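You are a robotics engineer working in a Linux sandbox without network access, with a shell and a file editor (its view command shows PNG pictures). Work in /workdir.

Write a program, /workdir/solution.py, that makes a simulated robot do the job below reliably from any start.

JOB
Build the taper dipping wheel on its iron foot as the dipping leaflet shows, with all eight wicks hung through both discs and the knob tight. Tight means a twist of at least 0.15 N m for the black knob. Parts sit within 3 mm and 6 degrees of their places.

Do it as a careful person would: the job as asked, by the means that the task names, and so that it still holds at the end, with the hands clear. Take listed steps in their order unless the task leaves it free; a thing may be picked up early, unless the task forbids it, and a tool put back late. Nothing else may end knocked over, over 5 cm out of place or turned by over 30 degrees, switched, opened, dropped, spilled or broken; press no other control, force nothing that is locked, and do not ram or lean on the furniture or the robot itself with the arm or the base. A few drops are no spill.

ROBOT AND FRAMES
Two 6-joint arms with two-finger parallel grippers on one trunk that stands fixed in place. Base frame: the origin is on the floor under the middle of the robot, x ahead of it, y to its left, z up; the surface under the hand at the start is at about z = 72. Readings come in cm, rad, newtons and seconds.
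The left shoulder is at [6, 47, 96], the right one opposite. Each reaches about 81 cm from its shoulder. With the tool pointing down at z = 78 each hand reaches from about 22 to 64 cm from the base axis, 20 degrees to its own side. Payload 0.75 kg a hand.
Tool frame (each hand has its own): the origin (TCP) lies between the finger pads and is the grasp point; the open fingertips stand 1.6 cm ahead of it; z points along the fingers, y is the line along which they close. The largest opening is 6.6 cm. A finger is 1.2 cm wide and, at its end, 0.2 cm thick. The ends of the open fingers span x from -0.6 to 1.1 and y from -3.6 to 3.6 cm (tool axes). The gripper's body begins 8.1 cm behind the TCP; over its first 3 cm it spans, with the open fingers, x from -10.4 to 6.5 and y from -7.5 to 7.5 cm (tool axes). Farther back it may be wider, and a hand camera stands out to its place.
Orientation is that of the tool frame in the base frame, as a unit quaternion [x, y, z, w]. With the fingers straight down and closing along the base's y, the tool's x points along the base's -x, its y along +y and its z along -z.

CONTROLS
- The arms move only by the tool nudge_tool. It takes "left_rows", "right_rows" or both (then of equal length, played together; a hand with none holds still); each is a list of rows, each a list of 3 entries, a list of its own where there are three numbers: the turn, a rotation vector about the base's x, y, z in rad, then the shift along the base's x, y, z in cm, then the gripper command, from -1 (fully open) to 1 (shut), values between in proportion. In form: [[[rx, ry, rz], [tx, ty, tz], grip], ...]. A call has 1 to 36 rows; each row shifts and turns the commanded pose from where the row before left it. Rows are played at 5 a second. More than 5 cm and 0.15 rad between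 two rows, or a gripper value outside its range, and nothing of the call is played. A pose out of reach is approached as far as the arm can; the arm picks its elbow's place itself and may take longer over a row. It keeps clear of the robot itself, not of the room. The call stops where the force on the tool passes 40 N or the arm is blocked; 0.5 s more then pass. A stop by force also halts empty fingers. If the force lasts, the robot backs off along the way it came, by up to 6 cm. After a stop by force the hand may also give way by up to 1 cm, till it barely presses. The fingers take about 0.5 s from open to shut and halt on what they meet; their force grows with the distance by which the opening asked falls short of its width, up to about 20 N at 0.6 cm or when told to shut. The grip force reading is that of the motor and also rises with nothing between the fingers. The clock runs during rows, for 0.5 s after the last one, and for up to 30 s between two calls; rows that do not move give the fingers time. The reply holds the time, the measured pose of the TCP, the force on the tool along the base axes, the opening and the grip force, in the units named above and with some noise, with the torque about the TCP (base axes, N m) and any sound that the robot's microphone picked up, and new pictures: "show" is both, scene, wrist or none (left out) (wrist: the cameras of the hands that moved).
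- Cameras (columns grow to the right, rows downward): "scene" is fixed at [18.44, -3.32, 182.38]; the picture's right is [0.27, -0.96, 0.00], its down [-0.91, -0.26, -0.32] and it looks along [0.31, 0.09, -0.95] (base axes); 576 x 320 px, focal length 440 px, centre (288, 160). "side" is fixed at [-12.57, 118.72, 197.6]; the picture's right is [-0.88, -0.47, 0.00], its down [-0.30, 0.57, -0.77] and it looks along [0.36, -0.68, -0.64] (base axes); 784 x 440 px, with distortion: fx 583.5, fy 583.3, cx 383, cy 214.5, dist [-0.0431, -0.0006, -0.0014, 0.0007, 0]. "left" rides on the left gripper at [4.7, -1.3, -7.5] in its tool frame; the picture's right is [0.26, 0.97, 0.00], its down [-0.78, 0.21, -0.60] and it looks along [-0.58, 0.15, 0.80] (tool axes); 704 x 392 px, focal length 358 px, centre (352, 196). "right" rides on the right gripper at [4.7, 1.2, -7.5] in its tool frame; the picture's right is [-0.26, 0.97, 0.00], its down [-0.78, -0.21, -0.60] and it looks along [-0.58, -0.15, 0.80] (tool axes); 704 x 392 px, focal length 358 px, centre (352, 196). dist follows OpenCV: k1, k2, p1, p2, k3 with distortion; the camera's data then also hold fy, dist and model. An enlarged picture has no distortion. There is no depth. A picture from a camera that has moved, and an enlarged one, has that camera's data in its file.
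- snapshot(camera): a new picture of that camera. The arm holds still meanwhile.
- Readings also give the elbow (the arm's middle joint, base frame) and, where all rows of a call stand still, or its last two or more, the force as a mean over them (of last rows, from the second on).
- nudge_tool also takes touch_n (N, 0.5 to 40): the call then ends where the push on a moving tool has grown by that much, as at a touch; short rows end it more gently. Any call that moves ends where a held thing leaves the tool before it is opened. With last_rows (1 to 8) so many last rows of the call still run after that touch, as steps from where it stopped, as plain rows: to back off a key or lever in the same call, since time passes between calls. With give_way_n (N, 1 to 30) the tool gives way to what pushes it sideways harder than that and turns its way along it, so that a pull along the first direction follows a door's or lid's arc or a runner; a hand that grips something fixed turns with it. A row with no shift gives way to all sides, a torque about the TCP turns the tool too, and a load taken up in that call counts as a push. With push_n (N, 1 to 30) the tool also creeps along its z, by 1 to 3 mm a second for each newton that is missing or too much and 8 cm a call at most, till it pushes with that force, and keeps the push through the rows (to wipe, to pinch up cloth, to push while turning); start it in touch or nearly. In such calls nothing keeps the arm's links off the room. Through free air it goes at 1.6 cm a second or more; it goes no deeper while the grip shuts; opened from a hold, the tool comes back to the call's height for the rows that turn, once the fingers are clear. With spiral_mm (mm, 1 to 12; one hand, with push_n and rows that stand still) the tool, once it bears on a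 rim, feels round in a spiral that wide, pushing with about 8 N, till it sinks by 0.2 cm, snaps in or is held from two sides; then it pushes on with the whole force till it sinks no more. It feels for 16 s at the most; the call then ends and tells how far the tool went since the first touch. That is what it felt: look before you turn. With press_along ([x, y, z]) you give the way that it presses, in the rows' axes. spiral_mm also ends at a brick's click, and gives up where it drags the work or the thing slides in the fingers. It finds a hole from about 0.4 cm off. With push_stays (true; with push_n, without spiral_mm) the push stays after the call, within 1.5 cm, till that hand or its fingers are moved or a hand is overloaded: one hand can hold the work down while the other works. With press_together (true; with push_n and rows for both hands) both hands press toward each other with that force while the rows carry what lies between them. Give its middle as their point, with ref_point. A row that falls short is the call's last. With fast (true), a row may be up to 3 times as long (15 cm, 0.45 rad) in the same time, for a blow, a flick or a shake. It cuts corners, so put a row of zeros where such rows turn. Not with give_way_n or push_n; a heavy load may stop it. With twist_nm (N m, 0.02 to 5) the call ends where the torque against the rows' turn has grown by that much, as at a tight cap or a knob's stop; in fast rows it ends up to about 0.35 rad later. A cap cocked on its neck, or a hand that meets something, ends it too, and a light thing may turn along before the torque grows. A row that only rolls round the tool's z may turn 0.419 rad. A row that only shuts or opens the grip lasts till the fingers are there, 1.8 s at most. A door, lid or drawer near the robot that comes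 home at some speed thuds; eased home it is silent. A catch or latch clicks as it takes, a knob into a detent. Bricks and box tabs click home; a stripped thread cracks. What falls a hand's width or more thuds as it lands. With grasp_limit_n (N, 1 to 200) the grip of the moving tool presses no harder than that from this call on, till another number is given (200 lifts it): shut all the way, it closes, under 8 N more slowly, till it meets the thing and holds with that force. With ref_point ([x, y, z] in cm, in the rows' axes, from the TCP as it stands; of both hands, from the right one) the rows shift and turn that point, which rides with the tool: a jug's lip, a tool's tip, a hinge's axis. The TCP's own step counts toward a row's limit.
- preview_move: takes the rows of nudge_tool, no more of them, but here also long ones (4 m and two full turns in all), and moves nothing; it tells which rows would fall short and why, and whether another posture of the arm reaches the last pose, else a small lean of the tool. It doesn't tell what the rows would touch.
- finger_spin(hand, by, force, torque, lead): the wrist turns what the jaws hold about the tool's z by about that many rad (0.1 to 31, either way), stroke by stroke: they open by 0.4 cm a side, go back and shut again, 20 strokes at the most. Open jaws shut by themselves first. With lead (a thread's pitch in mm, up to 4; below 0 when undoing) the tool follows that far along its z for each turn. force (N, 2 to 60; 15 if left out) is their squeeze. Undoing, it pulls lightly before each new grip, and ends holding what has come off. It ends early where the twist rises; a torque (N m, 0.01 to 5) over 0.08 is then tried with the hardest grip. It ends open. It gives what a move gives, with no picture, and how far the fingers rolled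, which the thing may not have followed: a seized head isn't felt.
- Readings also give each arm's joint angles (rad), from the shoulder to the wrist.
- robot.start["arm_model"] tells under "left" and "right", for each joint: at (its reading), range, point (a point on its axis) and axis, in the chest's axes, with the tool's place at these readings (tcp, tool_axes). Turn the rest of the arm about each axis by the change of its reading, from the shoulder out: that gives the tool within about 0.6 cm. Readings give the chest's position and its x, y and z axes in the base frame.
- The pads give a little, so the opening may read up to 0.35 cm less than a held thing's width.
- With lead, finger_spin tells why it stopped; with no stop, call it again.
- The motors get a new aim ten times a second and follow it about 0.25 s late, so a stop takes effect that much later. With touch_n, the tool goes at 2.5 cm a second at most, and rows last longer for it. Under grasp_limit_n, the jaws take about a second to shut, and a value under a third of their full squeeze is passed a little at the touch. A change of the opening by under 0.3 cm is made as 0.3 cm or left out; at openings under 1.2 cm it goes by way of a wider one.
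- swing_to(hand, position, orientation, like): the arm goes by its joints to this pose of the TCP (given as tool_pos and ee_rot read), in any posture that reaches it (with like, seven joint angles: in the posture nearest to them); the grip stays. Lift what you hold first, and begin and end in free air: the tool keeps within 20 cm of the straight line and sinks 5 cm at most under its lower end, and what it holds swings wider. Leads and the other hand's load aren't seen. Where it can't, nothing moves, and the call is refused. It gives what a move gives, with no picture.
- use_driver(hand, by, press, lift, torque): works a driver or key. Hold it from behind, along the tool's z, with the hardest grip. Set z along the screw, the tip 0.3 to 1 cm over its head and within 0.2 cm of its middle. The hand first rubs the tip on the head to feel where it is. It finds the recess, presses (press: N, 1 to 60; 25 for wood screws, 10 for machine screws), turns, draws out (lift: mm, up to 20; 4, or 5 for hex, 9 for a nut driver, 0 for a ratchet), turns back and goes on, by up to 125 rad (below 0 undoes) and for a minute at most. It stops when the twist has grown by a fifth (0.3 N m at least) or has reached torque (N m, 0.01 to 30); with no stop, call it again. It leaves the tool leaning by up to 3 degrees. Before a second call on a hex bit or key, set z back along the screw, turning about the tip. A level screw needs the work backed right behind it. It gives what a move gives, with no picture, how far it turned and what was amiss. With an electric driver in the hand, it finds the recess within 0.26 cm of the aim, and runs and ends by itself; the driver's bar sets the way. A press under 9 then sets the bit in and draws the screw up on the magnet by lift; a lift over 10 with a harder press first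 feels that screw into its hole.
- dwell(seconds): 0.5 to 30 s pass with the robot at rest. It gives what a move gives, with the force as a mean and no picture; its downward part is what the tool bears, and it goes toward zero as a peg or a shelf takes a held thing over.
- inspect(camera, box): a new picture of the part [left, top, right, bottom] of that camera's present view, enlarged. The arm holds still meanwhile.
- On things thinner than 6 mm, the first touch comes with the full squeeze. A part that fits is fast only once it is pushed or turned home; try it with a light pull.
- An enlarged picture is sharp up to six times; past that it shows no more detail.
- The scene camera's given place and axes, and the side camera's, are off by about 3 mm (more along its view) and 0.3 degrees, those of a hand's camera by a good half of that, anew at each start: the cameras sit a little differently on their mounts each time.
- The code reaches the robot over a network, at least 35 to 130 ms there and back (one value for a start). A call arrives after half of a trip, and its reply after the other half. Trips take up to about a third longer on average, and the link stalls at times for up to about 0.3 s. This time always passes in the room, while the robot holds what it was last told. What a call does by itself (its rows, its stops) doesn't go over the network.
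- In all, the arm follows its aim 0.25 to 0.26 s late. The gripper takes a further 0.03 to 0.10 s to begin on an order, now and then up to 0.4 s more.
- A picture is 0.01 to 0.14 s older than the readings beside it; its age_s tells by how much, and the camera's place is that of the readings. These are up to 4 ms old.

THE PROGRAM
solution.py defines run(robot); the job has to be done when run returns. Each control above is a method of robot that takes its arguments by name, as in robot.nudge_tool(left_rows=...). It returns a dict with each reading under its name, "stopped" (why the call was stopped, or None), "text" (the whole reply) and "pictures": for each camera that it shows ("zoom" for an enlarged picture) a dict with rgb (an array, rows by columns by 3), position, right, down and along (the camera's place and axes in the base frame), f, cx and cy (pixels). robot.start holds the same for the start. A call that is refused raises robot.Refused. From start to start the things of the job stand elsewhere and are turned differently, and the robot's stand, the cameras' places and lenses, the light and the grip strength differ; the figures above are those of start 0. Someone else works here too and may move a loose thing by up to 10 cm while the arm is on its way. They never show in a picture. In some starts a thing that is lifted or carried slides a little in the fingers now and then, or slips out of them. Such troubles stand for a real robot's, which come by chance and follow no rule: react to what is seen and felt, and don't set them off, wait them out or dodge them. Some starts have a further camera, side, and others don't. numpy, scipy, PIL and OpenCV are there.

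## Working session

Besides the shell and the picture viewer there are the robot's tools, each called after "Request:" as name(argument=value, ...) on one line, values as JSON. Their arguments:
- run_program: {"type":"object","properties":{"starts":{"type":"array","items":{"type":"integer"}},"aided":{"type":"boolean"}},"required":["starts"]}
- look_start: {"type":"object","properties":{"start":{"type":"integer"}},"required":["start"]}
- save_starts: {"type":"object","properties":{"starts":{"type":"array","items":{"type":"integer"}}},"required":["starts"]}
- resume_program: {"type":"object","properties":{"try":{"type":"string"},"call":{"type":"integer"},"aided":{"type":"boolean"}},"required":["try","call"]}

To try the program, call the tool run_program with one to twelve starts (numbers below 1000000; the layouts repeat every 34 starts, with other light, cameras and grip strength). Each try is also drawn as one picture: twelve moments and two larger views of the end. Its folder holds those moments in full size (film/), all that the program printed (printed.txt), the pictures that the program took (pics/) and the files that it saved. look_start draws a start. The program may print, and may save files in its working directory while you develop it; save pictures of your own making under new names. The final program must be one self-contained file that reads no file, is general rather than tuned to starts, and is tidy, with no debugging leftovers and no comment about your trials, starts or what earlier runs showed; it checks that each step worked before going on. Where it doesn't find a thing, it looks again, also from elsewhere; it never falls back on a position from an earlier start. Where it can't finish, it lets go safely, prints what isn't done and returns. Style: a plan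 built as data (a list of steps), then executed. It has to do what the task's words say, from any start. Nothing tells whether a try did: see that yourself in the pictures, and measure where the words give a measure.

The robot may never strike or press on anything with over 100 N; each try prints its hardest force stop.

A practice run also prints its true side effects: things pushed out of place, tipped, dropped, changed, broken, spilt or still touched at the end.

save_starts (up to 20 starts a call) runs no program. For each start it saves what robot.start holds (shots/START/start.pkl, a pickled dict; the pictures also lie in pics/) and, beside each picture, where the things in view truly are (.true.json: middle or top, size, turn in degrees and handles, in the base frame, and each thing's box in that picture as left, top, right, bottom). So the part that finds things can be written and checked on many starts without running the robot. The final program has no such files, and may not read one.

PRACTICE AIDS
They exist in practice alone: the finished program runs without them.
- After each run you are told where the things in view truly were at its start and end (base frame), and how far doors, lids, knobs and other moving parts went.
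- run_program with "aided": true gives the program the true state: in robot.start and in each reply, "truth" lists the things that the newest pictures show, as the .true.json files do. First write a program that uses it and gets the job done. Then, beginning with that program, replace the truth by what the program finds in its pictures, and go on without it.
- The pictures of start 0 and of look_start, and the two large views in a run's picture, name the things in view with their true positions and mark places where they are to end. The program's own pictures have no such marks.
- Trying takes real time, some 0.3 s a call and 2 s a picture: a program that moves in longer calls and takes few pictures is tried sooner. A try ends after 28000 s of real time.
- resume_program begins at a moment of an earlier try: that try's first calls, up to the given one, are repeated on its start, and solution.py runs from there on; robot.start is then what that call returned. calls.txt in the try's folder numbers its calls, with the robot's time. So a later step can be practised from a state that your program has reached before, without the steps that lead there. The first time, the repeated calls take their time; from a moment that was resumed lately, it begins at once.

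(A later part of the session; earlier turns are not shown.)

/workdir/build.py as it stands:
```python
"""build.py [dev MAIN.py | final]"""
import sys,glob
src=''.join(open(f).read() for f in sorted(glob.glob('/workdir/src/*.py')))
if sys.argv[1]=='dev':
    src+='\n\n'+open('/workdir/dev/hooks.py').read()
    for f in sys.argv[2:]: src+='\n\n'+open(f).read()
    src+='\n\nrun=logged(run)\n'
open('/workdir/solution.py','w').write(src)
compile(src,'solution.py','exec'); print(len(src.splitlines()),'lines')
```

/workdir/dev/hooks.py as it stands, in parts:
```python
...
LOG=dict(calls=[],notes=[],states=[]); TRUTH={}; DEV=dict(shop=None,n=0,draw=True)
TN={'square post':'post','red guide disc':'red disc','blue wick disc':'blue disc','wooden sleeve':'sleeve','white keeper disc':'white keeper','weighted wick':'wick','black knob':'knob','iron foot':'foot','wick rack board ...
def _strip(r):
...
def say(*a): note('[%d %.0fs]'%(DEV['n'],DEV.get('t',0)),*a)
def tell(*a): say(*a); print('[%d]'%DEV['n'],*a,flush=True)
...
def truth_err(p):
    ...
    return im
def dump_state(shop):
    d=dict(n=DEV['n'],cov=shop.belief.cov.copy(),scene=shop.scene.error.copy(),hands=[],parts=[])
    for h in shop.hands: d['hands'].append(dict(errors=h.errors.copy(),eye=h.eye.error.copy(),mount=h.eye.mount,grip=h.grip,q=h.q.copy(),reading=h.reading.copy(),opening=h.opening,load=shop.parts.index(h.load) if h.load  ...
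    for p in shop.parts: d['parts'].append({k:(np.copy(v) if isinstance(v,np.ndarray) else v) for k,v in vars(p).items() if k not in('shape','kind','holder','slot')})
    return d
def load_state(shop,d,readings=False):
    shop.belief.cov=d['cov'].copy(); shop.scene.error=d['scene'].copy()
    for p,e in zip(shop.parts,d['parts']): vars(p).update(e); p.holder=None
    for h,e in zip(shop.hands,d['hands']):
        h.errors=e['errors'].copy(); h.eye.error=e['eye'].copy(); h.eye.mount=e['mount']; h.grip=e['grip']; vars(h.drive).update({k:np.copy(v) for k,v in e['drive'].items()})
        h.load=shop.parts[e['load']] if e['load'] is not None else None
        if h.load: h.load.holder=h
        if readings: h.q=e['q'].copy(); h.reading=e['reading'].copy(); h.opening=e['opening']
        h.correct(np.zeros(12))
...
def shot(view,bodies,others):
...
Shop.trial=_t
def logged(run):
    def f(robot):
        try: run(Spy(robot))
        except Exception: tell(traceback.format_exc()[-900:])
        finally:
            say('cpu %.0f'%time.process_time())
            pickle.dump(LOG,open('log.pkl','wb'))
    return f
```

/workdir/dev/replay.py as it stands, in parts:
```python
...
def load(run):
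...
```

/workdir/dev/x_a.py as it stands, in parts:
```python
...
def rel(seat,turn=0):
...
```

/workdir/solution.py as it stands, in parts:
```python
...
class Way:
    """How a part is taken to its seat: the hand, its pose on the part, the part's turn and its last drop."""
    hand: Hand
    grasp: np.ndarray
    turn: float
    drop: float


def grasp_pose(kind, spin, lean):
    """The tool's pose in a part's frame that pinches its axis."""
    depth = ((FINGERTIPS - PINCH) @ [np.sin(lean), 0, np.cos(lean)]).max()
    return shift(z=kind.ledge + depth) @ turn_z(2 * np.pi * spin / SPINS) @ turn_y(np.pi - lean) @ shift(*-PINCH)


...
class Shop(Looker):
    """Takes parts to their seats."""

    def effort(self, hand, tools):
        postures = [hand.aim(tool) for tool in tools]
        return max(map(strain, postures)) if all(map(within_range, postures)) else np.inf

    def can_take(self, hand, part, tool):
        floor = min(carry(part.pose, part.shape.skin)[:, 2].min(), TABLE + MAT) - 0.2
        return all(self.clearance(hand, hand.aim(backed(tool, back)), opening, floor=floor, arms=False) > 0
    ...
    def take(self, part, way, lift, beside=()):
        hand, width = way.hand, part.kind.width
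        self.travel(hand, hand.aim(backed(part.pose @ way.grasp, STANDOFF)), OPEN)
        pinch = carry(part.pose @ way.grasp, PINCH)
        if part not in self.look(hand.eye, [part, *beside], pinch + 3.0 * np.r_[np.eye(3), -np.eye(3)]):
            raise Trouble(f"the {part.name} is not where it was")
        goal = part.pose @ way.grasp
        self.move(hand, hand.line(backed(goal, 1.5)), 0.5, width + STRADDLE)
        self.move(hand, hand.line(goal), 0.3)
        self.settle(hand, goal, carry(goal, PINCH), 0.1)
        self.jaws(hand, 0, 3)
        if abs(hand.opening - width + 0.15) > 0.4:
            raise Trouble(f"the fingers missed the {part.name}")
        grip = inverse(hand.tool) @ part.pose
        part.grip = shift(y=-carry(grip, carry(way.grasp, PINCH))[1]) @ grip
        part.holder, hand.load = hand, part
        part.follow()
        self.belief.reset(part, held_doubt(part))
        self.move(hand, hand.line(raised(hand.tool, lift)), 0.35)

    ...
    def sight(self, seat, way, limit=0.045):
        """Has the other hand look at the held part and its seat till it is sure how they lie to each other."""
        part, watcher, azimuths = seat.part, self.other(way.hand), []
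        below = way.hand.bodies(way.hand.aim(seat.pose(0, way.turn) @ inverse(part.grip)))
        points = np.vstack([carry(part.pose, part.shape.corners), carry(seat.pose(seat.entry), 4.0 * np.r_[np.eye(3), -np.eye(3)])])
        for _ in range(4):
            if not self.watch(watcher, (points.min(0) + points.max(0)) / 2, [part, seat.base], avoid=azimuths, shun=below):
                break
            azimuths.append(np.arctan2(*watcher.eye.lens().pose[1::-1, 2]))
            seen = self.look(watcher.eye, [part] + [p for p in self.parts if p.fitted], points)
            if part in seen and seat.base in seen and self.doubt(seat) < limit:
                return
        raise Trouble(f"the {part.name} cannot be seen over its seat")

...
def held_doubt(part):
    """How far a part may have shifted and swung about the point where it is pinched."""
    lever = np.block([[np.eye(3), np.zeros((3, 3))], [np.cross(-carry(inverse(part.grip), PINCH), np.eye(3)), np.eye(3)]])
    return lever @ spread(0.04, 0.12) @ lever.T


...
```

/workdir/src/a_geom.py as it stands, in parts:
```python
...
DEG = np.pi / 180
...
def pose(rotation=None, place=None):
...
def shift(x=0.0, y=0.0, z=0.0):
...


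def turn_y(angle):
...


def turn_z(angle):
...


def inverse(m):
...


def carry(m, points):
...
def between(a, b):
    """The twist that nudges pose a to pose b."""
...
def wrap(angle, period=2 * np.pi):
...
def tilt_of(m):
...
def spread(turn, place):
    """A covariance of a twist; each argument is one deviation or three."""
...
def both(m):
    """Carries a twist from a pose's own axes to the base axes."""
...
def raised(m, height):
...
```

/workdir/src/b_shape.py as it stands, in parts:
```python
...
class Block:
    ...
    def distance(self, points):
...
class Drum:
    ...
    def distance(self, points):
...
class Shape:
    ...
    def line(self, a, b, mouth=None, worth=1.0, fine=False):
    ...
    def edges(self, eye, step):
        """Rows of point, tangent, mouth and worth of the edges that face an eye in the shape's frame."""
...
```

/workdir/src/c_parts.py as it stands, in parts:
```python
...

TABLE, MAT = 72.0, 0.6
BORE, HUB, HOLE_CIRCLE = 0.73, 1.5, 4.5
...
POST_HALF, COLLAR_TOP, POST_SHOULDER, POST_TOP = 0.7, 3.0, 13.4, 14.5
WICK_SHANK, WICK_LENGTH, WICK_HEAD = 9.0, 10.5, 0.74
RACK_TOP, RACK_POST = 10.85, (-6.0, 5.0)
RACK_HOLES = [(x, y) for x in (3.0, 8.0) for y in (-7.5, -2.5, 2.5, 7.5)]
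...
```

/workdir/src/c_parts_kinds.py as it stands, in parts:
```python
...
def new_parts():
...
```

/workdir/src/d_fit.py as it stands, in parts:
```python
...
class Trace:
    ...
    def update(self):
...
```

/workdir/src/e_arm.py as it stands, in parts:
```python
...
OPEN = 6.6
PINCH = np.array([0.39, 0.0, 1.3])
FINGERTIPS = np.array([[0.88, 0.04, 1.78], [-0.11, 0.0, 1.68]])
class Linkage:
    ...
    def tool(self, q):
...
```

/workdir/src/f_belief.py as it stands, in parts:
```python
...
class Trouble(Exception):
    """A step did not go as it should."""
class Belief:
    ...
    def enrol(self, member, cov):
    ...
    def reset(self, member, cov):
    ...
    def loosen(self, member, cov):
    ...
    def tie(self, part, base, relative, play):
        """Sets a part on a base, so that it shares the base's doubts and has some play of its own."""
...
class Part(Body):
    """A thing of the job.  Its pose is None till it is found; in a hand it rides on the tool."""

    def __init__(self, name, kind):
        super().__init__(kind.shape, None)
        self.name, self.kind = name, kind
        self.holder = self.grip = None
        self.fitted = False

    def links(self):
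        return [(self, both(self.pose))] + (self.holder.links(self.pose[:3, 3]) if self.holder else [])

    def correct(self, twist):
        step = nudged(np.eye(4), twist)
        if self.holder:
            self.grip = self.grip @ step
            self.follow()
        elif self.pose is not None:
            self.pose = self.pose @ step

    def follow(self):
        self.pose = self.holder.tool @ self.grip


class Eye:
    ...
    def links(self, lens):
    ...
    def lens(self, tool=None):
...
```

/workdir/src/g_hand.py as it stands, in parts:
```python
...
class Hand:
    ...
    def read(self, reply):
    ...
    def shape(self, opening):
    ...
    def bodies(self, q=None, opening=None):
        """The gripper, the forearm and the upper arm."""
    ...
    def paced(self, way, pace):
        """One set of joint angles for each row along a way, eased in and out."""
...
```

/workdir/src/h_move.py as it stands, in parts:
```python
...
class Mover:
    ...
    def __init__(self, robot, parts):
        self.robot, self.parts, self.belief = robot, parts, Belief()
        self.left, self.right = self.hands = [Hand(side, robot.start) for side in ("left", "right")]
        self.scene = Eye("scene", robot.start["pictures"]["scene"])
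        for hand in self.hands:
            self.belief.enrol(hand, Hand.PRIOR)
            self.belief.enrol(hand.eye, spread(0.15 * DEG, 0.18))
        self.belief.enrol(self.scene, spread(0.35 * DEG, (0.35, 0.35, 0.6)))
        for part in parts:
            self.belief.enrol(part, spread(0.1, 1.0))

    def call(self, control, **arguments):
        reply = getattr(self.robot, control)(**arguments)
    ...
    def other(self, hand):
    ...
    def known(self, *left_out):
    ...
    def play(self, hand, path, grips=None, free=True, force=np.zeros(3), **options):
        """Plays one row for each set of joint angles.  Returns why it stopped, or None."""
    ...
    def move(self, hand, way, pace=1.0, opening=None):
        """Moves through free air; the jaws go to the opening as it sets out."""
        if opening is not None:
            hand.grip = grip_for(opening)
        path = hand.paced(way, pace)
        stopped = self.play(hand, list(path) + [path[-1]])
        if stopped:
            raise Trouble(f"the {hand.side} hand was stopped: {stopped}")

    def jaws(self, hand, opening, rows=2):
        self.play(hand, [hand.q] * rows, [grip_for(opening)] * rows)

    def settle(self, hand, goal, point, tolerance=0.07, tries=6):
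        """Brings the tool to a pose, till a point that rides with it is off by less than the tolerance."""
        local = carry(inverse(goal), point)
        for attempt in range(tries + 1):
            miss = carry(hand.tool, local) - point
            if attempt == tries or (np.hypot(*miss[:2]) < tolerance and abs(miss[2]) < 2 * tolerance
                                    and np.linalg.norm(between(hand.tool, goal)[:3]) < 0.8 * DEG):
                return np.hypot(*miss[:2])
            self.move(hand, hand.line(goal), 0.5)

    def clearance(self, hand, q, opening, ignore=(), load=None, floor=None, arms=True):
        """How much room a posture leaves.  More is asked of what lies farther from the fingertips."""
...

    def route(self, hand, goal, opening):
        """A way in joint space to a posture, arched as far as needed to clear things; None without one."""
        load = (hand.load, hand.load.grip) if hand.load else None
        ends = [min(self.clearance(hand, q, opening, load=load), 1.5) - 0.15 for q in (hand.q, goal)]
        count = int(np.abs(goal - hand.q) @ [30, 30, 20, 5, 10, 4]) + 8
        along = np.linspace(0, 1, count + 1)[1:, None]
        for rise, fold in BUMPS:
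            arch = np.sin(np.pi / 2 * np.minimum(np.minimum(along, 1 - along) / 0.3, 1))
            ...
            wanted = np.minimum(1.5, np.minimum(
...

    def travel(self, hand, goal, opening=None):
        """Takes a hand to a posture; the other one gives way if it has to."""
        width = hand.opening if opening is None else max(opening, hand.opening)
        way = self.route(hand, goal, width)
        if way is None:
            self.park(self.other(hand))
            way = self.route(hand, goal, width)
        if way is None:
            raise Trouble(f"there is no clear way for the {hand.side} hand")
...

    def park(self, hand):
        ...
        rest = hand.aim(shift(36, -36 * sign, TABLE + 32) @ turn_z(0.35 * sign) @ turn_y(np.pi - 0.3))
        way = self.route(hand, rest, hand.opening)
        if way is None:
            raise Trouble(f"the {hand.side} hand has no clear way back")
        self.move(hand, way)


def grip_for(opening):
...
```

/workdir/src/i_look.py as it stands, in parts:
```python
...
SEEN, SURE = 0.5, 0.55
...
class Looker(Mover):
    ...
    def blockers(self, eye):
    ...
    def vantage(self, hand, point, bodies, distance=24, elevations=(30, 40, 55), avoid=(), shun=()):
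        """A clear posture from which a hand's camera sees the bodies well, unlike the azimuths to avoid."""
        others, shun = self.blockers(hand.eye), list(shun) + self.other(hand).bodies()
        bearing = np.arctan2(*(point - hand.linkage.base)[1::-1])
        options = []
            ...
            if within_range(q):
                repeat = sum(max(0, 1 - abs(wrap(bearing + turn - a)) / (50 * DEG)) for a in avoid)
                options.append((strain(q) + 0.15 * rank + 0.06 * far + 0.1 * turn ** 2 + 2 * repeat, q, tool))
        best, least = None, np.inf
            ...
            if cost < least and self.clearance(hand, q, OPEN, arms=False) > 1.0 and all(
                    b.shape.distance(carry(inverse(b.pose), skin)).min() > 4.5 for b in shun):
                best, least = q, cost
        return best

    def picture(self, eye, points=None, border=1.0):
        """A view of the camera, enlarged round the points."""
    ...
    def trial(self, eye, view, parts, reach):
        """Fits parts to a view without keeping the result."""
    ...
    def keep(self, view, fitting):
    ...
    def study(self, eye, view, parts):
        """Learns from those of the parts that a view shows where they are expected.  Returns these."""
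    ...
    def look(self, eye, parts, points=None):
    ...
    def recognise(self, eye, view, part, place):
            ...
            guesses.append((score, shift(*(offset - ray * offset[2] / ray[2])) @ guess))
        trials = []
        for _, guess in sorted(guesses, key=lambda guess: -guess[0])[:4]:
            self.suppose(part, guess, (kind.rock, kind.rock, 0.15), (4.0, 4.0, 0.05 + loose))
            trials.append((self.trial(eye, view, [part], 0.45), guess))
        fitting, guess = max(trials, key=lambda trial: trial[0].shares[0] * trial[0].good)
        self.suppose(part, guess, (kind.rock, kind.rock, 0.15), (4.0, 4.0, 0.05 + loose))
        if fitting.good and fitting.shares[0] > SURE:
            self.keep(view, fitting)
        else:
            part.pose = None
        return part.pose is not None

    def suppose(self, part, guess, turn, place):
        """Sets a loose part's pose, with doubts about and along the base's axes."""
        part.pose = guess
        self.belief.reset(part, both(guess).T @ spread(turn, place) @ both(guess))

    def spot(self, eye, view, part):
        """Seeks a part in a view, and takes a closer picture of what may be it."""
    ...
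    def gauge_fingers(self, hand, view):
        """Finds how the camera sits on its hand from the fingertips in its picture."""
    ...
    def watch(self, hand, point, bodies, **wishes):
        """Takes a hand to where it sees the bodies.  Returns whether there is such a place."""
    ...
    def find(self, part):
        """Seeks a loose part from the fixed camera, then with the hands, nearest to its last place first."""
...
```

View /tmp/m.png

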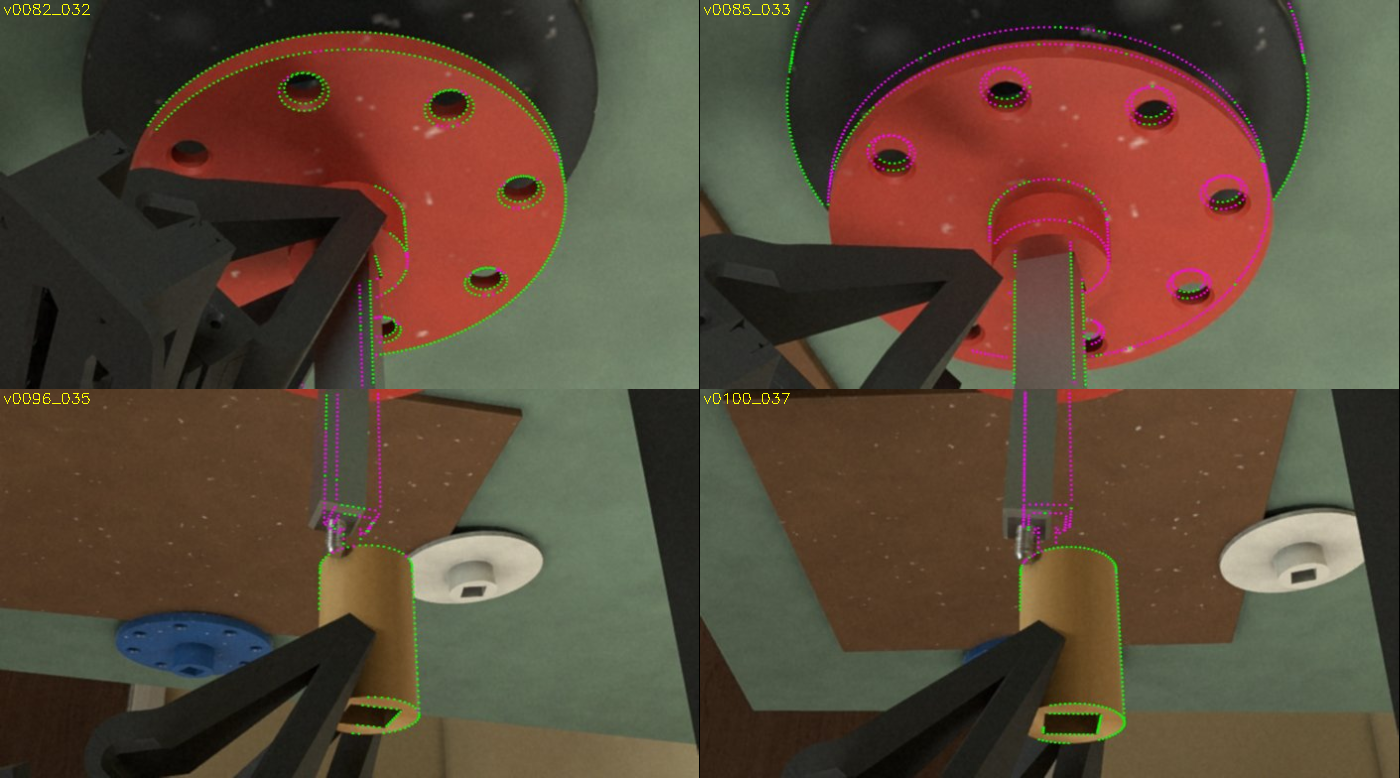

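```bash
cd /workdir && mkdir -p bak/c3 && cp src/*.py dev/hooks.py bak/c3/
python3 - <<'E'
import re
def sub(f,a,b,c=1):
    s=open(f).read(); assert s.count(a)>=1,(f,a); open(f,'w').write(s.replace(a,b) if c==0 else s.replace(a,b,c))
f='src/f_belief.py'
sub(f,'''    """A thing of the job.  Its pose is None till it is found; in a hand it rides on the tool."""''',
'''    """A thing of the job.  Its pose is None till it is found; it lies loose, sits in a seat or rides on a tool."""''')
sub(f,'''        self.holder = self.grip = None
        self.fitted = False
''','''        self.holder = self.grip = self.seat = None
        self.turn, self.lift = 0.0, LIFT
''')
sub('src/c_parts.py','TABLE, MAT = 72.0, 0.6','TABLE, MAT, LIFT = 72.0, 0.6, 3.0')
f='src/h_move.py'
sub(f,'''        """Moves through free air; the jaws go to the opening as it sets out."""
        if opening is not None:
            hand.grip = grip_for(opening)
        path = hand.paced(way, pace)
        stopped = self.play(hand, list(path) + [path[-1]])
''','''        """Moves through free air.  The jaws narrow to an opening as it sets out, or widen to it on arrival."""
        path, grip = hand.paced(way, pace), hand.grip if opening is None else grip_for(opening)
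        stopped = self.play(hand, list(path) + [path[-1]], [max(grip, hand.grip)] * len(path) + [grip])
''')
sub(f,'''    def jaws(self, hand, opening, rows=2):
        self.play(hand, [hand.q] * rows, [grip_for(opening)] * rows)
''','''    def jaws(self, hand, opening):
        self.play(hand, [hand.q] * 3, [grip_for(opening)] * 3)
''')
sub(f,'''            if attempt == tries or (np.hypot(*miss[:2]) < tolerance and abs(miss[2]) < 2 * tolerance
                                    and np.linalg.norm(between(hand.tool, goal)[:3]) < 0.8 * DEG):
                return np.hypot(*miss[:2])
''','''            if attempt == tries or (np.hypot(*miss[:2]) < tolerance and abs(miss[2]) < 2 * tolerance
                                    and np.linalg.norm(between(hand.tool, goal)[:3]) < 0.2 * tolerance):
                return
''')
sub(f,'''    def route(self, hand, goal, opening):''','''    def route(self, hand, goal):''')
sub(f,'''        load = (hand.load, hand.load.grip) if hand.load else None
        ends''','''        load, opening = (hand.load, hand.load.grip) if hand.load else None, hand.opening
        ends''')
sub(f,'''        """Takes a hand to a posture; the other one gives way if it has to."""
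        width = hand.opening if opening is None else max(opening, hand.opening)
        way = self.route(hand, goal, width)
        if way is None:
            self.park(self.other(hand))
            way = self.route(hand, goal, width)
''','''        """Takes a hand to a posture; the other one gives way if it is too near."""
        way = self.route(hand, goal) if self.clearance(hand, goal, hand.opening, self.parts) > 0 else None
        if way is None and not self.other(hand).load:
            self.park(self.other(hand))
            way = self.route(hand, goal)
''')
sub(f,'''        way = self.route(hand, rest, hand.opening)''','''        way = self.route(hand, rest)''')
sub(f,'''            raise Trouble(f"the {hand.side} hand has no clear way back")
        self.move(hand, way)''','''            raise Trouble(f"the {hand.side} hand has no clear way back")
        self.move(hand, way)''')
sub(f,'''        for part in parts:
            self.belief.enrol(part, spread(0.1, 1.0))
''','''        for part in parts:
            self.belief.enrol(part, spread(0.1, 1.0))
        self.named = {part.name: part for part in parts}
''')
f='src/i_look.py'
sub(f,'''                repeat = sum(max(0, 1 - abs(wrap(bearing + turn - a)) / (50 * DEG)) for a in avoid)
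''','''                repeat = sum(np.cos(bearing + turn - azimuth) ** 2 for azimuth in avoid)
''')
sub(f,'''        others, shun = self.blockers(hand.eye), list(shun) + self.other(hand).bodies()
''','''        others, busy = self.blockers(hand.eye), self.other(hand).load
        shun = list(shun) + (self.other(hand).bodies() if busy else [])
''')
sub(f,'''                    b.shape.distance(carry(inverse(b.pose), skin)).min() > 4.5 for b in shun):
                best, least = q, cost
''','''                    b.shape.distance(carry(inverse(b.pose), skin)).min() > 4.5 for b in shun) and (
                    not busy or self.route(hand, q) is not None):
                best, least = q, cost
''')
sub(f,'''        trials = []
        for _, guess in sorted(guesses, key=lambda guess: -guess[0])[:4]:
            self.suppose(part, guess, (kind.rock, kind.rock, 0.15), (4.0, 4.0, 0.05 + loose))
            trials.append((self.trial(eye, view, [part], 0.45), guess))
        fitting, guess = max(trials, key=lambda trial: trial[0].shares[0] * trial[0].good)
        self.suppose(part, guess, (kind.rock, kind.rock, 0.15), (4.0, 4.0, 0.05 + loose))
        if fitting.good and fitting.shares[0] > SURE:
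            self.keep(view, fitting)
        else:
            part.pose = None
        return part.pose is not None

    def suppose(self, part, guess, turn, place):
        """Sets a loose part's pose, with doubts about and along the base's axes."""
        part.pose = guess
        self.belief.reset(part, both(guess).T @ spread(turn, place) @ both(guess))
''','''        best = [guess for _, guess in sorted(guesses, key=lambda guess: -guess[0])[:4]]
        if not self.likeliest(eye, view, part, best, spread((kind.rock, kind.rock, 0.15), (4, 4, 0.05 + loose)), 0.45):
            part.pose = None
        return part.pose is not None

    def likeliest(self, eye, view, part, guesses, doubt, reach):
        """Tries poses of a part and keeps the one that fits best, if one fits."""
        trials = []
        for guess in guesses:
            self.suppose(part, guess, doubt)
            trials.append((self.trial(eye, view, [part], reach), guess))
        fitting, guess = max(trials, key=lambda trial: trial[0].shares[0] * trial[0].good)
        found = fitting.good and fitting.shares[0] > SURE
        self.suppose(part, guess if found else guesses[0], doubt)
        if found:
            self.keep(view, fitting)
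        return found

    def suppose(self, part, guess, doubt):
        """Sets a part's pose.  The doubt is in the base's axes, or in those of the tool that holds it."""
        part.pose, part.seat = guess, None
        if part.holder:
            part.grip = inverse(part.holder.tool) @ guess
        axes = both(part.grip if part.holder else guess)
        self.belief.reset(part, axes.T @ doubt @ axes + spread((0, 0, 0.15), 0))
''')
E
cat > src/j_work.py <<'E'


# ---------------------------------------------------------------- picking and placing

SPINS = 24
LEANS = DEG * np.array([-90, -75, -60, -45, -30, -15, 0, 10, 20, 28, 35, 42, 50, 58, 66, 75, 90])
STANDOFF, STRADDLE, RELEASE = 6.0, 1.5, 0.9


@dataclass(frozen=True, eq=False)
class Seat:
    """A place on a base part.  What goes there starts to slide in at the height `entry` over it."""
    base: str
    place: tuple
    entry: float
    hover: float  # at this height it is well clear of the base
    play: np.ndarray  # how loosely it sits
    gap: float = 0.15  # how far off centre it still finds its way in
    drops: tuple = (0.0,)  # the heights at which it may be let go


@dataclass
class Way:
    """How a part is taken to its seat: the hand, its pose on the part, the part's turn and its last drop."""
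    hand: Hand
    grasp: np.ndarray
    turn: float
    drop: float


def grasp_pose(kind, spin, lean):
    """The tool's pose in a part's frame that pinches its axis."""
    depth = ((FINGERTIPS - PINCH) @ [np.sin(lean), 0, np.cos(lean)]).max()
    return shift(z=kind.ledge + depth) @ turn_z(2 * np.pi * spin / SPINS) @ turn_y(np.pi - lean) @ shift(*-PINCH)


def backed(tool, distance):
    return tool @ shift(z=-distance)


def around(point, reach):
    return point + reach * np.r_[np.eye(3), -np.eye(3)]


def held_doubt(part):
    """How far a part may have shifted and swung about the point where it is pinched."""
    pinch = carry(inverse(part.grip), PINCH)
    lever = np.block([[np.eye(3), np.zeros((3, 3))], [np.cross(-pinch, np.eye(3)), np.eye(3)]])
    return lever @ spread(0.04, 0.12) @ lever.T


class Shop(Looker):
    """Takes parts to their seats."""

    def place(self, seat, height=0.0, turn=0.0):
        return self.named[seat.base].pose @ shift(*seat.place) @ shift(z=height) @ turn_z(turn)

    def sit(self, part, seat, turn=0.0):
        part.seat, part.turn, part.lift = seat, turn, seat.hover
        self.belief.tie(part, self.named[seat.base], shift(*seat.place) @ turn_z(turn), seat.play)

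    def stack(self, base):
        """A part and all that sits on it, from the bottom up."""
        return [base] + [p for part in self.parts if part.seat and part.seat.base == base.name for p in self.stack(part)]

    def root(self, part):
        return self.root(self.named[part.seat.base]) if part.seat else part

    def shake(self, base):
        """Allows for a stack having shifted within its play."""
        self.belief.loosen(base, spread((0, 0, 0.004), (0.04, 0.04, 0)))
        for part in self.stack(base)[1:]:
            self.sit(part, part.seat, part.turn)

    def effort(self, hand, tools):
        postures = [hand.aim(tool) for tool in tools]
        return max(map(strain, postures)) if all(map(within_range, postures)) else np.inf

    def can_take(self, hand, part, tool):
        floor, width = min(carry(part.pose, part.shape.skin)[:, 2].min(), TABLE + MAT) - 0.2, part.kind.width
        return all(self.clearance(hand, hand.aim(backed(tool, back)), opening, floor=floor, arms=False) > 0
                   for back, opening in ((0, width + STRADDLE), (2.5, width + STRADDLE), (STANDOFF, OPEN)))

    def can_leave(self, hand, part, tool):
        width = part.kind.width
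        checks = [(backed(tool, back), width + RELEASE) for back in (0, 1.5, 3.5)] + [
            (backed(tool, STANDOFF), OPEN), (raised(tool, 1.5), width), (raised(tool, 3), width)]
        return all(self.clearance(hand, hand.aim(at), opening, [part], arms=False) > 0 for at, opening in checks)

    def choose(self, part, seat):
        """The easiest way to take a part and put it on a seat with one grip, or None."""
        kind, options, quarter = part.kind, [], SPINS // 4
        for hand, lean in itertools.product(self.hands, LEANS):
            grasps = [grasp_pose(kind, spin, lean) for spin in range(SPINS)]
            taking = {spin: self.effort(hand, [tool, backed(tool, STANDOFF), raised(tool, part.lift)])
                      for spin in range(0, SPINS, quarter if kind.flat else 1) for tool in [part.pose @ grasps[spin]]}
            taking = {spin: cost for spin, cost in taking.items() if cost < np.inf}
            for heading in range(SPINS if taking else 0):
                leaving = self.effort(hand, [self.place(seat, h) @ grasps[heading] for h in (0, seat.hover)])
                options += [(cost + 1.5 * leaving + 0.3 * drop + 0.4 * (lean - 0.6) ** 2, hand, lean, spin, heading, drop)
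                            for spin, cost in taking.items() for drop in seat.drops
                            if leaving < np.inf and (not kind.square or (heading - spin) % quarter == 0)]
        takes = functools.cache(lambda hand, lean, spin: self.can_take(hand, part, part.pose @ grasp_pose(kind, spin, lean)))
        leaves = functools.cache(lambda hand, lean, heading, drop: self.can_leave(
            hand, part, self.place(seat, drop) @ grasp_pose(kind, heading, lean)))
        for _, hand, lean, spin, heading, drop in sorted(options, key=lambda option: option[0]):
            if takes(hand, lean, spin) and leaves(hand, lean, heading, drop):
                return Way(hand, grasp_pose(kind, spin, lean), 2 * np.pi * (heading - spin) / SPINS, drop)
        return None

    def take(self, part, way):
        hand, width = way.hand, part.kind.width
        self.travel(hand, hand.aim(backed(part.pose @ way.grasp, STANDOFF)), OPEN)
        self.shake(self.root(part))
        if part not in self.look(hand.eye, self.stack(self.root(part)), around(carry(part.pose @ way.grasp, PINCH), 3.0)):
            raise Trouble(f"the {part.name} is not where it was")
        goal = part.pose @ way.grasp
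        self.move(hand, hand.line(backed(goal, 1.5)), 0.5, width + STRADDLE)
        self.move(hand, hand.line(goal), 0.3)
        self.settle(hand, goal, carry(goal, PINCH), 0.1)
        self.jaws(hand, 0)
        if abs(hand.opening - width + 0.15) > 0.4:
            raise Trouble(f"the fingers missed the {part.name}")
        grip = inverse(hand.tool) @ part.pose
        part.grip = shift(y=-carry(grip, carry(way.grasp, PINCH))[1]) @ grip
        part.holder, part.seat, hand.load = hand, None, part
        part.follow()
        self.belief.reset(part, held_doubt(part))
        self.move(hand, hand.line(raised(hand.tool, part.lift)), 0.35)

    def doubt(self, part, base):
        """The deviation across its axis of a held part's lower end from a base."""
        point = part.pose[:3, 3]
        rows = sum(sign * np.c_[np.cross(point - p.pose[:3, 3], np.eye(3)), np.eye(3)] @ self.belief.rows(p.links())
                   for sign, p in ((1, part), (-1, base)))[:2]
        return np.sqrt(np.linalg.eigvalsh(rows @ self.belief.cov @ rows.T)[-1])

    def glance(self, part, seat):
        """The other hand looks at a held part and its seat.  Returns whether it saw both."""
        eye, base = self.other(part.holder).eye, self.named[seat.base]
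        points = np.vstack([carry(part.pose, part.shape.corners), around(self.place(seat, seat.entry)[:3, 3], 4.0)])
        view = self.picture(eye, points, 1.2)
        seen = self.study(eye, view, [part] + self.stack(self.root(base)))
        if part not in seen and view.edges(part, self.blockers(eye))[:, 7].sum() > 30:
            pinch = part.holder.tool @ shift(*PINCH)
            swings = [pinch @ turn_y(angle * DEG) @ inverse(pinch) @ part.pose for angle in sorted(range(-36, 37, 6), key=abs)]
            if self.likeliest(eye, view, part, swings, spread(0.06, (0.7, 0.3, 0.7)), 1.5):
                seen.append(part)
        return part in seen and base in seen

    def sight(self, part, seat, way):
        """Has the other hand look from several sides till it is sure how a held part lies to its seat."""
        watcher, base, azimuths, good = self.other(way.hand), self.named[seat.base], [], 0
        below = way.hand.bodies(way.hand.aim(self.place(seat, 0, way.turn) @ inverse(part.grip)))
        middle = (part.middle + self.place(seat, seat.entry)[:3, 3]) / 2
        self.shake(self.root(base))
        for _ in range(5):
            avoid = azimuths or [np.arctan2(*(middle - watcher.linkage.base)[1::-1])]
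            if not self.watch(watcher, middle, [part, base], avoid=avoid, shun=below):
                break
            azimuths.append(np.arctan2(*watcher.eye.lens().pose[1::-1, 2]))
            good += self.glance(part, seat)
            if good > 1 and self.doubt(part, base) < 0.3 * seat.gap:
                return
        raise Trouble(f"the {part.name} cannot be seen over its seat")

    def offset(self, part, seat):
        """How high a part is over its seat, and how far its axis passes from the seat's mouth."""
        mouth = carry(inverse(part.pose), self.place(seat, seat.entry)[:3, 3])
        return carry(inverse(self.place(seat)), part.pose[:3, 3])[2], np.hypot(*mouth[:2])

    def slide(self, part, seat, way, start, end):
        """Lowers a held part along its seat in short stretches.  Returns whether nothing held it up."""
        hand, heights = way.hand, np.linspace(start, end, int(abs(start - end) / 2.5) + 2)
        tools = [self.place(seat, height, way.turn) @ inverse(part.grip) for height in heights]
        for height, last, goal in zip(heights[1:], tools, tools[1:]):
            path = hand.paced(hand.line(goal, last), 0.15)
            if self.play(hand, list(path) + [path[-1]], free=False) or self.offset(part, seat)[0] > height + 0.5:
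                return False
        return True

    def line_up(self, part, seat, way):
        """Holds a part just over the mouth of its seat."""
        self.sight(part, seat, way)
        for height, tolerance in ((seat.hover, 0.5), (seat.entry + 0.35, 0.45 * seat.gap)):
            aim = self.place(seat, height, way.turn)
            self.settle(way.hand, aim @ inverse(part.grip), aim[:3, 3], tolerance)

    def insert(self, part, seat, way):
        hand, bite = way.hand, max(seat.entry - 1.2, 0)
        self.travel(hand, hand.aim(self.place(seat, seat.hover, way.turn) @ inverse(part.grip)))
        for _ in range(4):
            self.line_up(part, seat, way)
            entered = self.slide(part, seat, way, seat.entry + 0.35, bite)
            self.belief.loosen(part, held_doubt(part) / 4)
            self.shake(self.root(self.named[seat.base]))
            if entered and self.glance(part, seat):
                height, aside = self.offset(part, seat)
                if height < bite + 0.55 and aside < 0.15 + seat.gap and self.slide(part, seat, way, bite, way.drop):
                    return
            self.move(hand, hand.line(raised(hand.tool, seat.hover - self.offset(part, seat)[0])), 0.3)
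            self.belief.loosen(part, held_doubt(part))
        raise Trouble(f"the {part.name} does not go in")

    def let_go(self, hand):
        part = hand.load
        self.jaws(hand, part.kind.width + RELEASE)
        part.holder = hand.load = None
        self.move(hand, hand.line(backed(hand.tool, STANDOFF)), 0.4, OPEN)

    def confirm(self, part, seat, way):
        """Looks whether a part that was let go sits in its seat."""
        self.sit(part, seat, way.turn)
        foot = self.root(part)
        self.shake(foot)
        for hand in (way.hand, self.other(way.hand)):
            if part in self.look(hand.eye, self.stack(foot), around(carry(part.pose @ way.grasp, PINCH), 5.0)):
                return
        raise Trouble(f"the {part.name} is not in its seat")

    def fit_part(self, part, seat):
        way = self.choose(part, seat)
        self.take(part, way)
        self.insert(part, seat, way)
        self.let_go(way.hand)
        self.confirm(part, seat, way)

    def survey(self):
        """Finds the things, and learns the arms' errors from looking at them."""
        for hand in self.hands:
            self.gauge_fingers(hand, hand.eye.view(self.robot.start["pictures"][hand.side]))
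        for hand in self.hands:
            self.park(hand)
        view = self.picture(self.scene)
        self.spot(self.scene, view, self.named["leaflet"])
        for name in ("foot", "rack", "red disc", "blue disc", "white keeper", "sleeve", "knob"):
            if not self.spot(self.scene, view, self.named[name]):
                self.find(self.named[name])
            if name == "rack":
                for part, seat in zip([p for p in self.parts if p.name in ("post", "wick")], RACK_SEATS):
                    self.sit(part, seat)
        for hand, names in ((self.right, ("foot", "blue disc", "white keeper")), (self.left, ("foot", "knob", "rack"))):
            for part in map(self.named.get, names):
                if self.watch(hand, part.middle, [part], distance=36, elevations=(55, 45, 65)):
                    self.look(hand.eye, [part])
                    self.study(hand.eye, self.picture(hand.eye), [p for p in self.known() if p.name != "wick"])
E
cat > src/m_plan.py <<'E'


# ---------------------------------------------------------------- the plan

def on_post(height, radius):
    return Seat("post", (0, 0, height), POST_SHOULDER - height, POST_TOP - height + 1.0 + 0.35 * radius,
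                spread((0.006, 0.006, 0.025), 0.03))


def in_hole(eighth):
    angle = eighth * np.pi / 4
    return Seat("blue disc", (HOLE_CIRCLE * np.cos(angle), HOLE_CIRCLE * np.sin(angle), 0.6 - WICK_SHANK),
                WICK_SHANK, WICK_SHANK + 1.3, spread(0.015, (0.12, 0.12, 0.03)), 0.35, (0.1, 0.8, 1.6))


RACK_SEATS = [Seat("rack", (*RACK_POST, MAT + 0.05), 2.0, 3.5, spread((0.012, 0.012, 0.025), 0.04))] + [
    Seat("rack", (*hole, RACK_TOP - WICK_SHANK), WICK_SHANK, 11.0, spread(0.01, (0.12, 0.12, 0.04))) for hole in RACK_HOLES]

PLAN = [
    ("post", Seat("foot", (0, 0, 1.5), 1.95, 3.4, spread((0.012, 0.012, 0.025), 0.03))),
    ("red disc", on_post(3.0, 5.6)),
    ("sleeve", on_post(5.0, 1.4)),
    ("blue disc", on_post(9.6, 5.6)),
    *[("wick", in_hole(eighth)) for eighth in (0, 4, 2, 6, 1, 5, 3, 7)],
    ("white keeper", on_post(11.8, 4.6)),
    ("knob", Seat("post", (0, 0, 13.5), 1.0, 2.6, spread((0.01, 0.01, 3.0), 0.04))),
]
E
python3 - <<'E'
f='/workdir/dev/hooks.py'; s=open(f).read()
s=s.replace("""    for p in shop.parts: d['parts'].append({k:(np.copy(v) if isinstance(v,np.ndarray) else v) for k,v in vars(p).items() if k not in('shape','kind','holder','slot')})
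""","""    for p in shop.parts: d['parts'].append({k:(np.copy(v) if isinstance(v,np.ndarray) else (_seats().index(v) if k=='seat' and v else v)) for k,v in vars(p).items() if k not in('shape','kind','holder','slot')})
""")
s=s.replace("def dump_state(shop):\n","def dump_state(shop):\n    _seats=lambda:RACK_SEATS+[s[-1] for s in PLAN]\n")
s=s.replace("""vars(p).update(e); p.holder=None
""","""vars(p).update(e); p.holder=None; p.seat=None if e.get('seat') is None else (RACK_SEATS+[s[-1] for s in PLAN])[e['seat']]
""")
s=s.replace("def logged(run):","""def rel(s,part,seat,turn):
    m=inverse(s.place(seat,0,turn))@part.pose; return 'rel %s rot %s'%(m[:3,3].round(2),(between(np.eye(4),m)[:3]/DEG).round(1))
def spy(name,after):
    old=getattr(Shop,name)
    def f(s,*a,**k):
        r=old(s,*a,**k); after(s,r,*a,**k); return r
    setattr(Shop,name,f)
spy('choose',lambda s,w,part,seat,*a:say('WAY',part.name,w and '%s lean %.0f drop %.1f'%(w.hand.side,180-tilt_of(w.grasp)/DEG,w.drop)))
spy('take',lambda s,r,part,way:say('took',part.name,way.hand.opening))
spy('sight',lambda s,r,part,seat,way:say('sighted doubt %.3f'%s.doubt(part,s.named[seat.base]),rel(s,part,seat,way.turn)))
spy('line_up',lambda s,r,part,seat,way:say('lined up',rel(s,part,seat,way.turn)))
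spy('glance',lambda s,r,part,seat:say('glance',r,'az %.0f'%(np.arctan2(*s.other(part.holder).eye.lens().pose[1::-1,2])/DEG),'offset',np.array(s.offset(part,seat))))
spy('slide',lambda s,r,part,seat,way,a,b:say('slide to %.2f'%b,r,rel(s,part,seat,way.turn),way.hand.force))
def _c(s,r,part,seat,way): say('CONFIRMED',part.name,rel(s,part,seat,way.turn),truth_err(part) or ''); LOG['states'].append(dump_state(s))
spy('confirm',_c)
_lik=Shop.likeliest
def _l(s,eye,view,part,*a):
    DEV['trials']=[]; ok=_lik(s,eye,view,part,*a)
    if part.holder: say('likeliest',part.name,ok,DEV['trials']); shot(view,[part],s.blockers(eye))
    return ok
Shop.likeliest=_l
def logged(run):""")
open(f,'w').write(s)
E
cat > dev/x_b.py <<'E'
def run(robot):
    shop=Shop(robot,new_parts()); shop.survey()
    for name,seat in PLAN[:-1]:
        part=[p for p in shop.parts if p.name==name and shop.root(p).name!='foot'][0]
        shop.fit_part(part,seat)
    tell('done')
E
python3 build.py dev dev/x_b.py
```

```text
1772 lines
```

Request:
run_program(starts=[1,4,7], aided=true)

```text
start 1: the program ran to its end; ended at 91 s after 69 calls; force stops 0; side effects: none; picture: runs/011_start1/film.png
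truly, at the start (base frame, cm): square post middle [41.0, 36.0, 79.9], turned -90.0 degrees; red guide disc middle [39.2, -20.9, 73.6], turned -93.0 degrees; blue wick disc middle [41.3, -35.1, 73.7], turned -20.0 degrees; wooden sleeve middle [51.5, -38.7, 74.9], turned -17.0 degrees; white keeper disc middle [62.2, -25.7, 73.2], turned 5.0 degrees; weighted wick middle [50.0, 38.5, 79.0], turned 0.0 degrees; weighted wick middle [50.0, 33.5, 79.0], turned 0.0 degrees; weighted wick middle [50.0, 28.5, 79.0], turned 0.0 degrees; weighted wick middle [50.0, 23.5, 79.0], turned 0.0 degrees; weighted wick middle [55.0, 38.5, 79.0], turned 0.0 degrees; weighted wick middle [55.0, 33.5, 79.0], turned 0.0 degrees; weighted wick middle [55.0, 28.5, 79.0], turned 0.0 degrees; weighted wick middle [55.0, 23.5, 79.0], turned 0.0 degrees; black knob middle [32.1, 25.5, 73.5], turned -84.0 degrees; wick rack board middle [47.0, 31.0, 77.4], turned -90.0 degrees; iron foot middle [47.0, 0.0, 73.7], turned -90.0 degrees
truly, at the end (base frame, cm): square post middle [47.0, 0.0, 80.8], turned -91.0 degrees; red guide disc middle [39.9, -19.4, 73.6], turned -107.0 degrees; blue wick disc middle [41.3, -35.1, 73.7], turned -20.0 degrees; wooden sleeve middle [51.5, -38.7, 74.9], turned -17.0 degrees; white keeper disc middle [62.2, -25.7, 73.2], turned 5.0 degrees; weighted wick middle [50.0, 38.5, 79.0], turned 0.0 degrees; weighted wick middle [50.0, 33.5, 79.0], turned 0.0 degrees; weighted wick middle [50.0, 28.5, 79.0], turned 0.0 degrees; weighted wick middle [50.0, 23.5, 79.0], turned 0.0 degrees; weighted wick middle [55.0, 38.5, 79.0], turned 0.0 degrees; weighted wick middle [55.0, 33.5, 79.0], turned 0.0 degrees; weighted wick middle [55.0, 28.5, 79.0], turned 0.0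 degrees; weighted wick middle [55.0, 23.5, 79.0], turned 0.0 degrees; black knob middle [32.1, 25.5, 73.5], turned -84.0 degrees; disc board middle [45.5, -28.5, 72.3], turned -93.0 degrees; iron foot middle [47.0, 0.0, 73.7], turned -90.0 degrees
[69] (Spy(robot))
         ~~~^^^^^^^^^^^^
  File "solution.py", line 1768, in run
    shop.fit_part(part,seat)
    ~~~~~~~~~~~~~^^^^^^^^^^^
  File "solution.py", line 1594, in fit_part
    self.insert(part, seat, way)
    ~~~~~~~~~~~^^^^^^^^^^^^^^^^^
  File "solution.py", line 1561, in insert
    self.travel(hand, hand.aim(self.place(seat, seat.hover, way.turn) @ inverse(part.grip)))
    ~~~~~~~~~~~^^^^^^^^^^^^^^^^^^^^^^^^^^^^^^^^^^^^^^^^^^^^^^^^^^^^^^^^^^^^^^^^^^^^^^^^^^^^^
  File "solution.py", line 1118, in travel
    self.move(hand, way, 0.8 if hand.load else 1.0, opening)
    ~~~~~~~~~^^^^^^^^^^^^^^^^^^^^^^^^^^^^^^^^^^^^^^^^^^^^^^^
  File "solution.py", line 1044, in move
    raise Trouble(f"the {hand.side} hand was stopped: {stopped}")
<run_path>.Trouble: the right hand was stopped: stopped in row 6 (right hand): the held thing left the tool; the commanded pose is now the measured one

start 4: the program ran to its end; ended at 269 s after 151 calls; force stops 0; side effects: dip wheel is still touched; picture: runs/011_start4/film.png
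truly, at the start (base frame, cm): square post middle [40.6, 35.4, 79.9], turned -89.0 degrees; red guide disc middle [40.4, -17.3, 73.6], turned -91.0 degrees; blue wick disc middle [35.3, -34.1, 73.7], turned -140.0 degrees; wooden sleeve middle [54.0, -37.5, 74.9], turned 24.0 degrees; white keeper disc middle [58.6, -26.1, 73.4], turned 108.0 degrees; weighted wick middle [49.6, 38.1, 79.0], turned 1.0 degrees; weighted wick middle [49.7, 33.1, 79.0], turned 1.0 degrees; weighted wick middle [49.7, 28.1, 79.0], turned 1.0 degrees; weighted wick middle [49.8, 23.1, 79.0], turned 1.0 degrees; weighted wick middle [54.6, 38.2, 79.0], turned 1.0 degrees; weighted wick middle [54.7, 33.2, 79.0], turned 1.0 degrees; weighted wick middle [54.7, 28.2, 79.0], turned 1.0 degrees; weighted wick middle [54.8, 23.2, 79.0], turned 1.0 degrees; black knob middle [44.5, 27.7, 74.1], turned 37.0 degrees; iron foot middle [47.0, 0.0, 73.7], turned -90.0 degrees; wick rack board middle [46.7, 30.5, 77.4], turned -89.0 degrees
truly, at the end (base frame, cm): square post middle [47.0, 0.0, 80.8], turned 91.0 degrees; red guide disc middle [47.0, 0.0, 77.5], turned 1.0 degrees; blue wick disc middle [47.0, -0.1, 92.0], turned 1.0 degrees; wooden sleeve middle [47.0, 0.0, 80.8], turned 1.0 degrees; white keeper disc middle [58.6, -26.1, 73.4], turned 108.0 degrees; weighted wick middle [49.6, 38.1, 79.0], turned 1.0 degrees; weighted wick middle [49.7, 33.1, 79.0], turned 1.0 degrees; weighted wick middle [49.7, 28.1, 79.0], turned 1.0 degrees; weighted wick middle [49.8, 23.1, 79.0], turned 1.0 degrees; weighted wick middle [54.6, 38.2, 79.0], turned 1.0 degrees; weighted wick middle [54.7, 33.2, 79.0], turned 1.0 degrees; weighted wick middle [54.7, 28.2, 79.0], turned 1.0 degrees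; weighted wick middle [54.8, 23.2, 79.0], turned 1.0 degrees; black knob middle [44.5, 27.7, 74.1], turned 37.0 degrees; iron foot middle [47.0, 0.0, 73.7], turned -90.0 degrees; dipping leaflet middle [76.6, 0.9, 85.3], turned -90.0 degrees
[151] Traceback (most recent call last):
  File "solution.py", line 1756, in f
    try: run(Spy(robot))
         ~~~^^^^^^^^^^^^
  File "solution.py", line 1768, in run
    shop.fit_part(part,seat)
    ~~~~~~~~~~~~~^^^^^^^^^^^
  File "solution.py", line 1594, in fit_part
    self.insert(part, seat, way)
    ~~~~~~~~~~~^^^^^^^^^^^^^^^^^
  File "solution.py", line 1573, in insert
    raise Trouble(f"the {part.name} does not go in")
<run_path>.Trouble: the blue disc does not go in

start 7: the program ran to its end; ended at 47 s after 36 calls; force stops 0; side effects: dip post is still touched; picture: runs/011_start7/film.png
truly, at the start (base frame, cm): square post middle [49.9, 35.2, 79.9], turned -93.0 degrees; red guide disc middle [49.7, -15.3, 73.6], turned 101.0 degrees; blue wick disc middle [57.8, -41.6, 73.5], turned -24.0 degrees; wooden sleeve middle [59.4, -27.4, 74.9], turned 70.0 degrees; white keeper disc middle [72.6, -25.4, 73.2], turned -76.0 degrees; weighted wick middle [59.0, 37.2, 79.0], turned -3.0 degrees; weighted wick middle [58.7, 32.2, 79.0], turned -3.0 degrees; weighted wick middle [58.4, 27.2, 79.0], turned -3.0 degrees; weighted wick middle [58.1, 22.2, 79.0], turned -3.0 degrees; weighted wick middle [64.0, 36.9, 79.0], turned -3.0 degrees; weighted wick middle [63.7, 31.9, 79.0], turned -3.0 degrees; weighted wick middle [63.4, 26.9, 79.0], turned -3.0 degrees; weighted wick middle [63.1, 22.0, 79.0], turned -3.0 degrees; black knob middle [39.4, 26.4, 73.5], turned 93.0 degrees; wick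 rack board middle [55.6, 29.9, 77.4], turned -93.0 degrees; iron foot middle [57.0, 0.0, 73.7], turned -90.0 degrees
truly, at the end (base frame, cm): square post middle [57.0, -0.2, 83.9], turned 180.0 degrees; red guide disc middle [49.7, -15.3, 73.6], turned 101.0 degrees; blue wick disc middle [57.8, -41.6, 73.5], turned -24.0 degrees; wooden sleeve middle [59.4, -27.4, 74.9], turned 70.0 degrees; white keeper disc middle [72.6, -25.4, 73.2], turned -76.0 degrees; weighted wick middle [59.0, 37.2, 79.0], turned -3.0 degrees; weighted wick middle [58.7, 32.2, 79.0], turned -3.0 degrees; weighted wick middle [58.4, 27.2, 79.0], turned -3.0 degrees; weighted wick middle [58.1, 22.2, 79.0], turned -3.0 degrees; weighted wick middle [64.0, 36.9, 79.0], turned -3.0 degrees; weighted wick middle [63.7, 31.9, 79.0], turned -3.0 degrees; weighted wick middle [63.4, 26.9, 79.0], turned -3.0 degrees; weighted wick middle [63.1, 21.9, 79.0], turned -3.0 degrees; black knob middle [39.4, 26.4, 73.5], turned 93.0 degrees; iron foot middle [57.0, 0.0, 73.7], turned -90.0 degrees; disc board middle [56.4, -24.7, 72.3], turned -86.0 degrees
[36] Traceback (most recent call last):
  File "solution.py", line 1756, in f
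    try: run(Spy(robot))
         ~~~^^^^^^^^^^^^
  File "solution.py", line 1768, in run
    shop.fit_part(part,seat)
    ~~~~~~~~~~~~~^^^^^^^^^^^
  File "solution.py", line 1594, in fit_part
    self.insert(part, seat, way)
    ~~~~~~~~~~~^^^^^^^^^^^^^^^^^
  File "solution.py", line 1563, in insert
    self.line_up(part, seat, way)
    ~~~~~~~~~~~~^^^^^^^^^^^^^^^^^
  File "solution.py", line 1738, in f
    r=old(s,*a,**k); after(s,r,*a,**k); return r
  File "solution.py", line 1554, in line_up
    self.sight(part, seat, way)
    ~~~~~~~~~~^^^^^^^^^^^^^^^^^
  File "solution.py", line 1738, in f
    r=old(s,*a,**k); after(s,r,*a,**k); return r
  File "solution.py", line 1535, in sight
    raise Trouble(f"the {part.name} cannot be seen over its seat")
<run_path>.Trouble: the post cannot be seen over its seat
```

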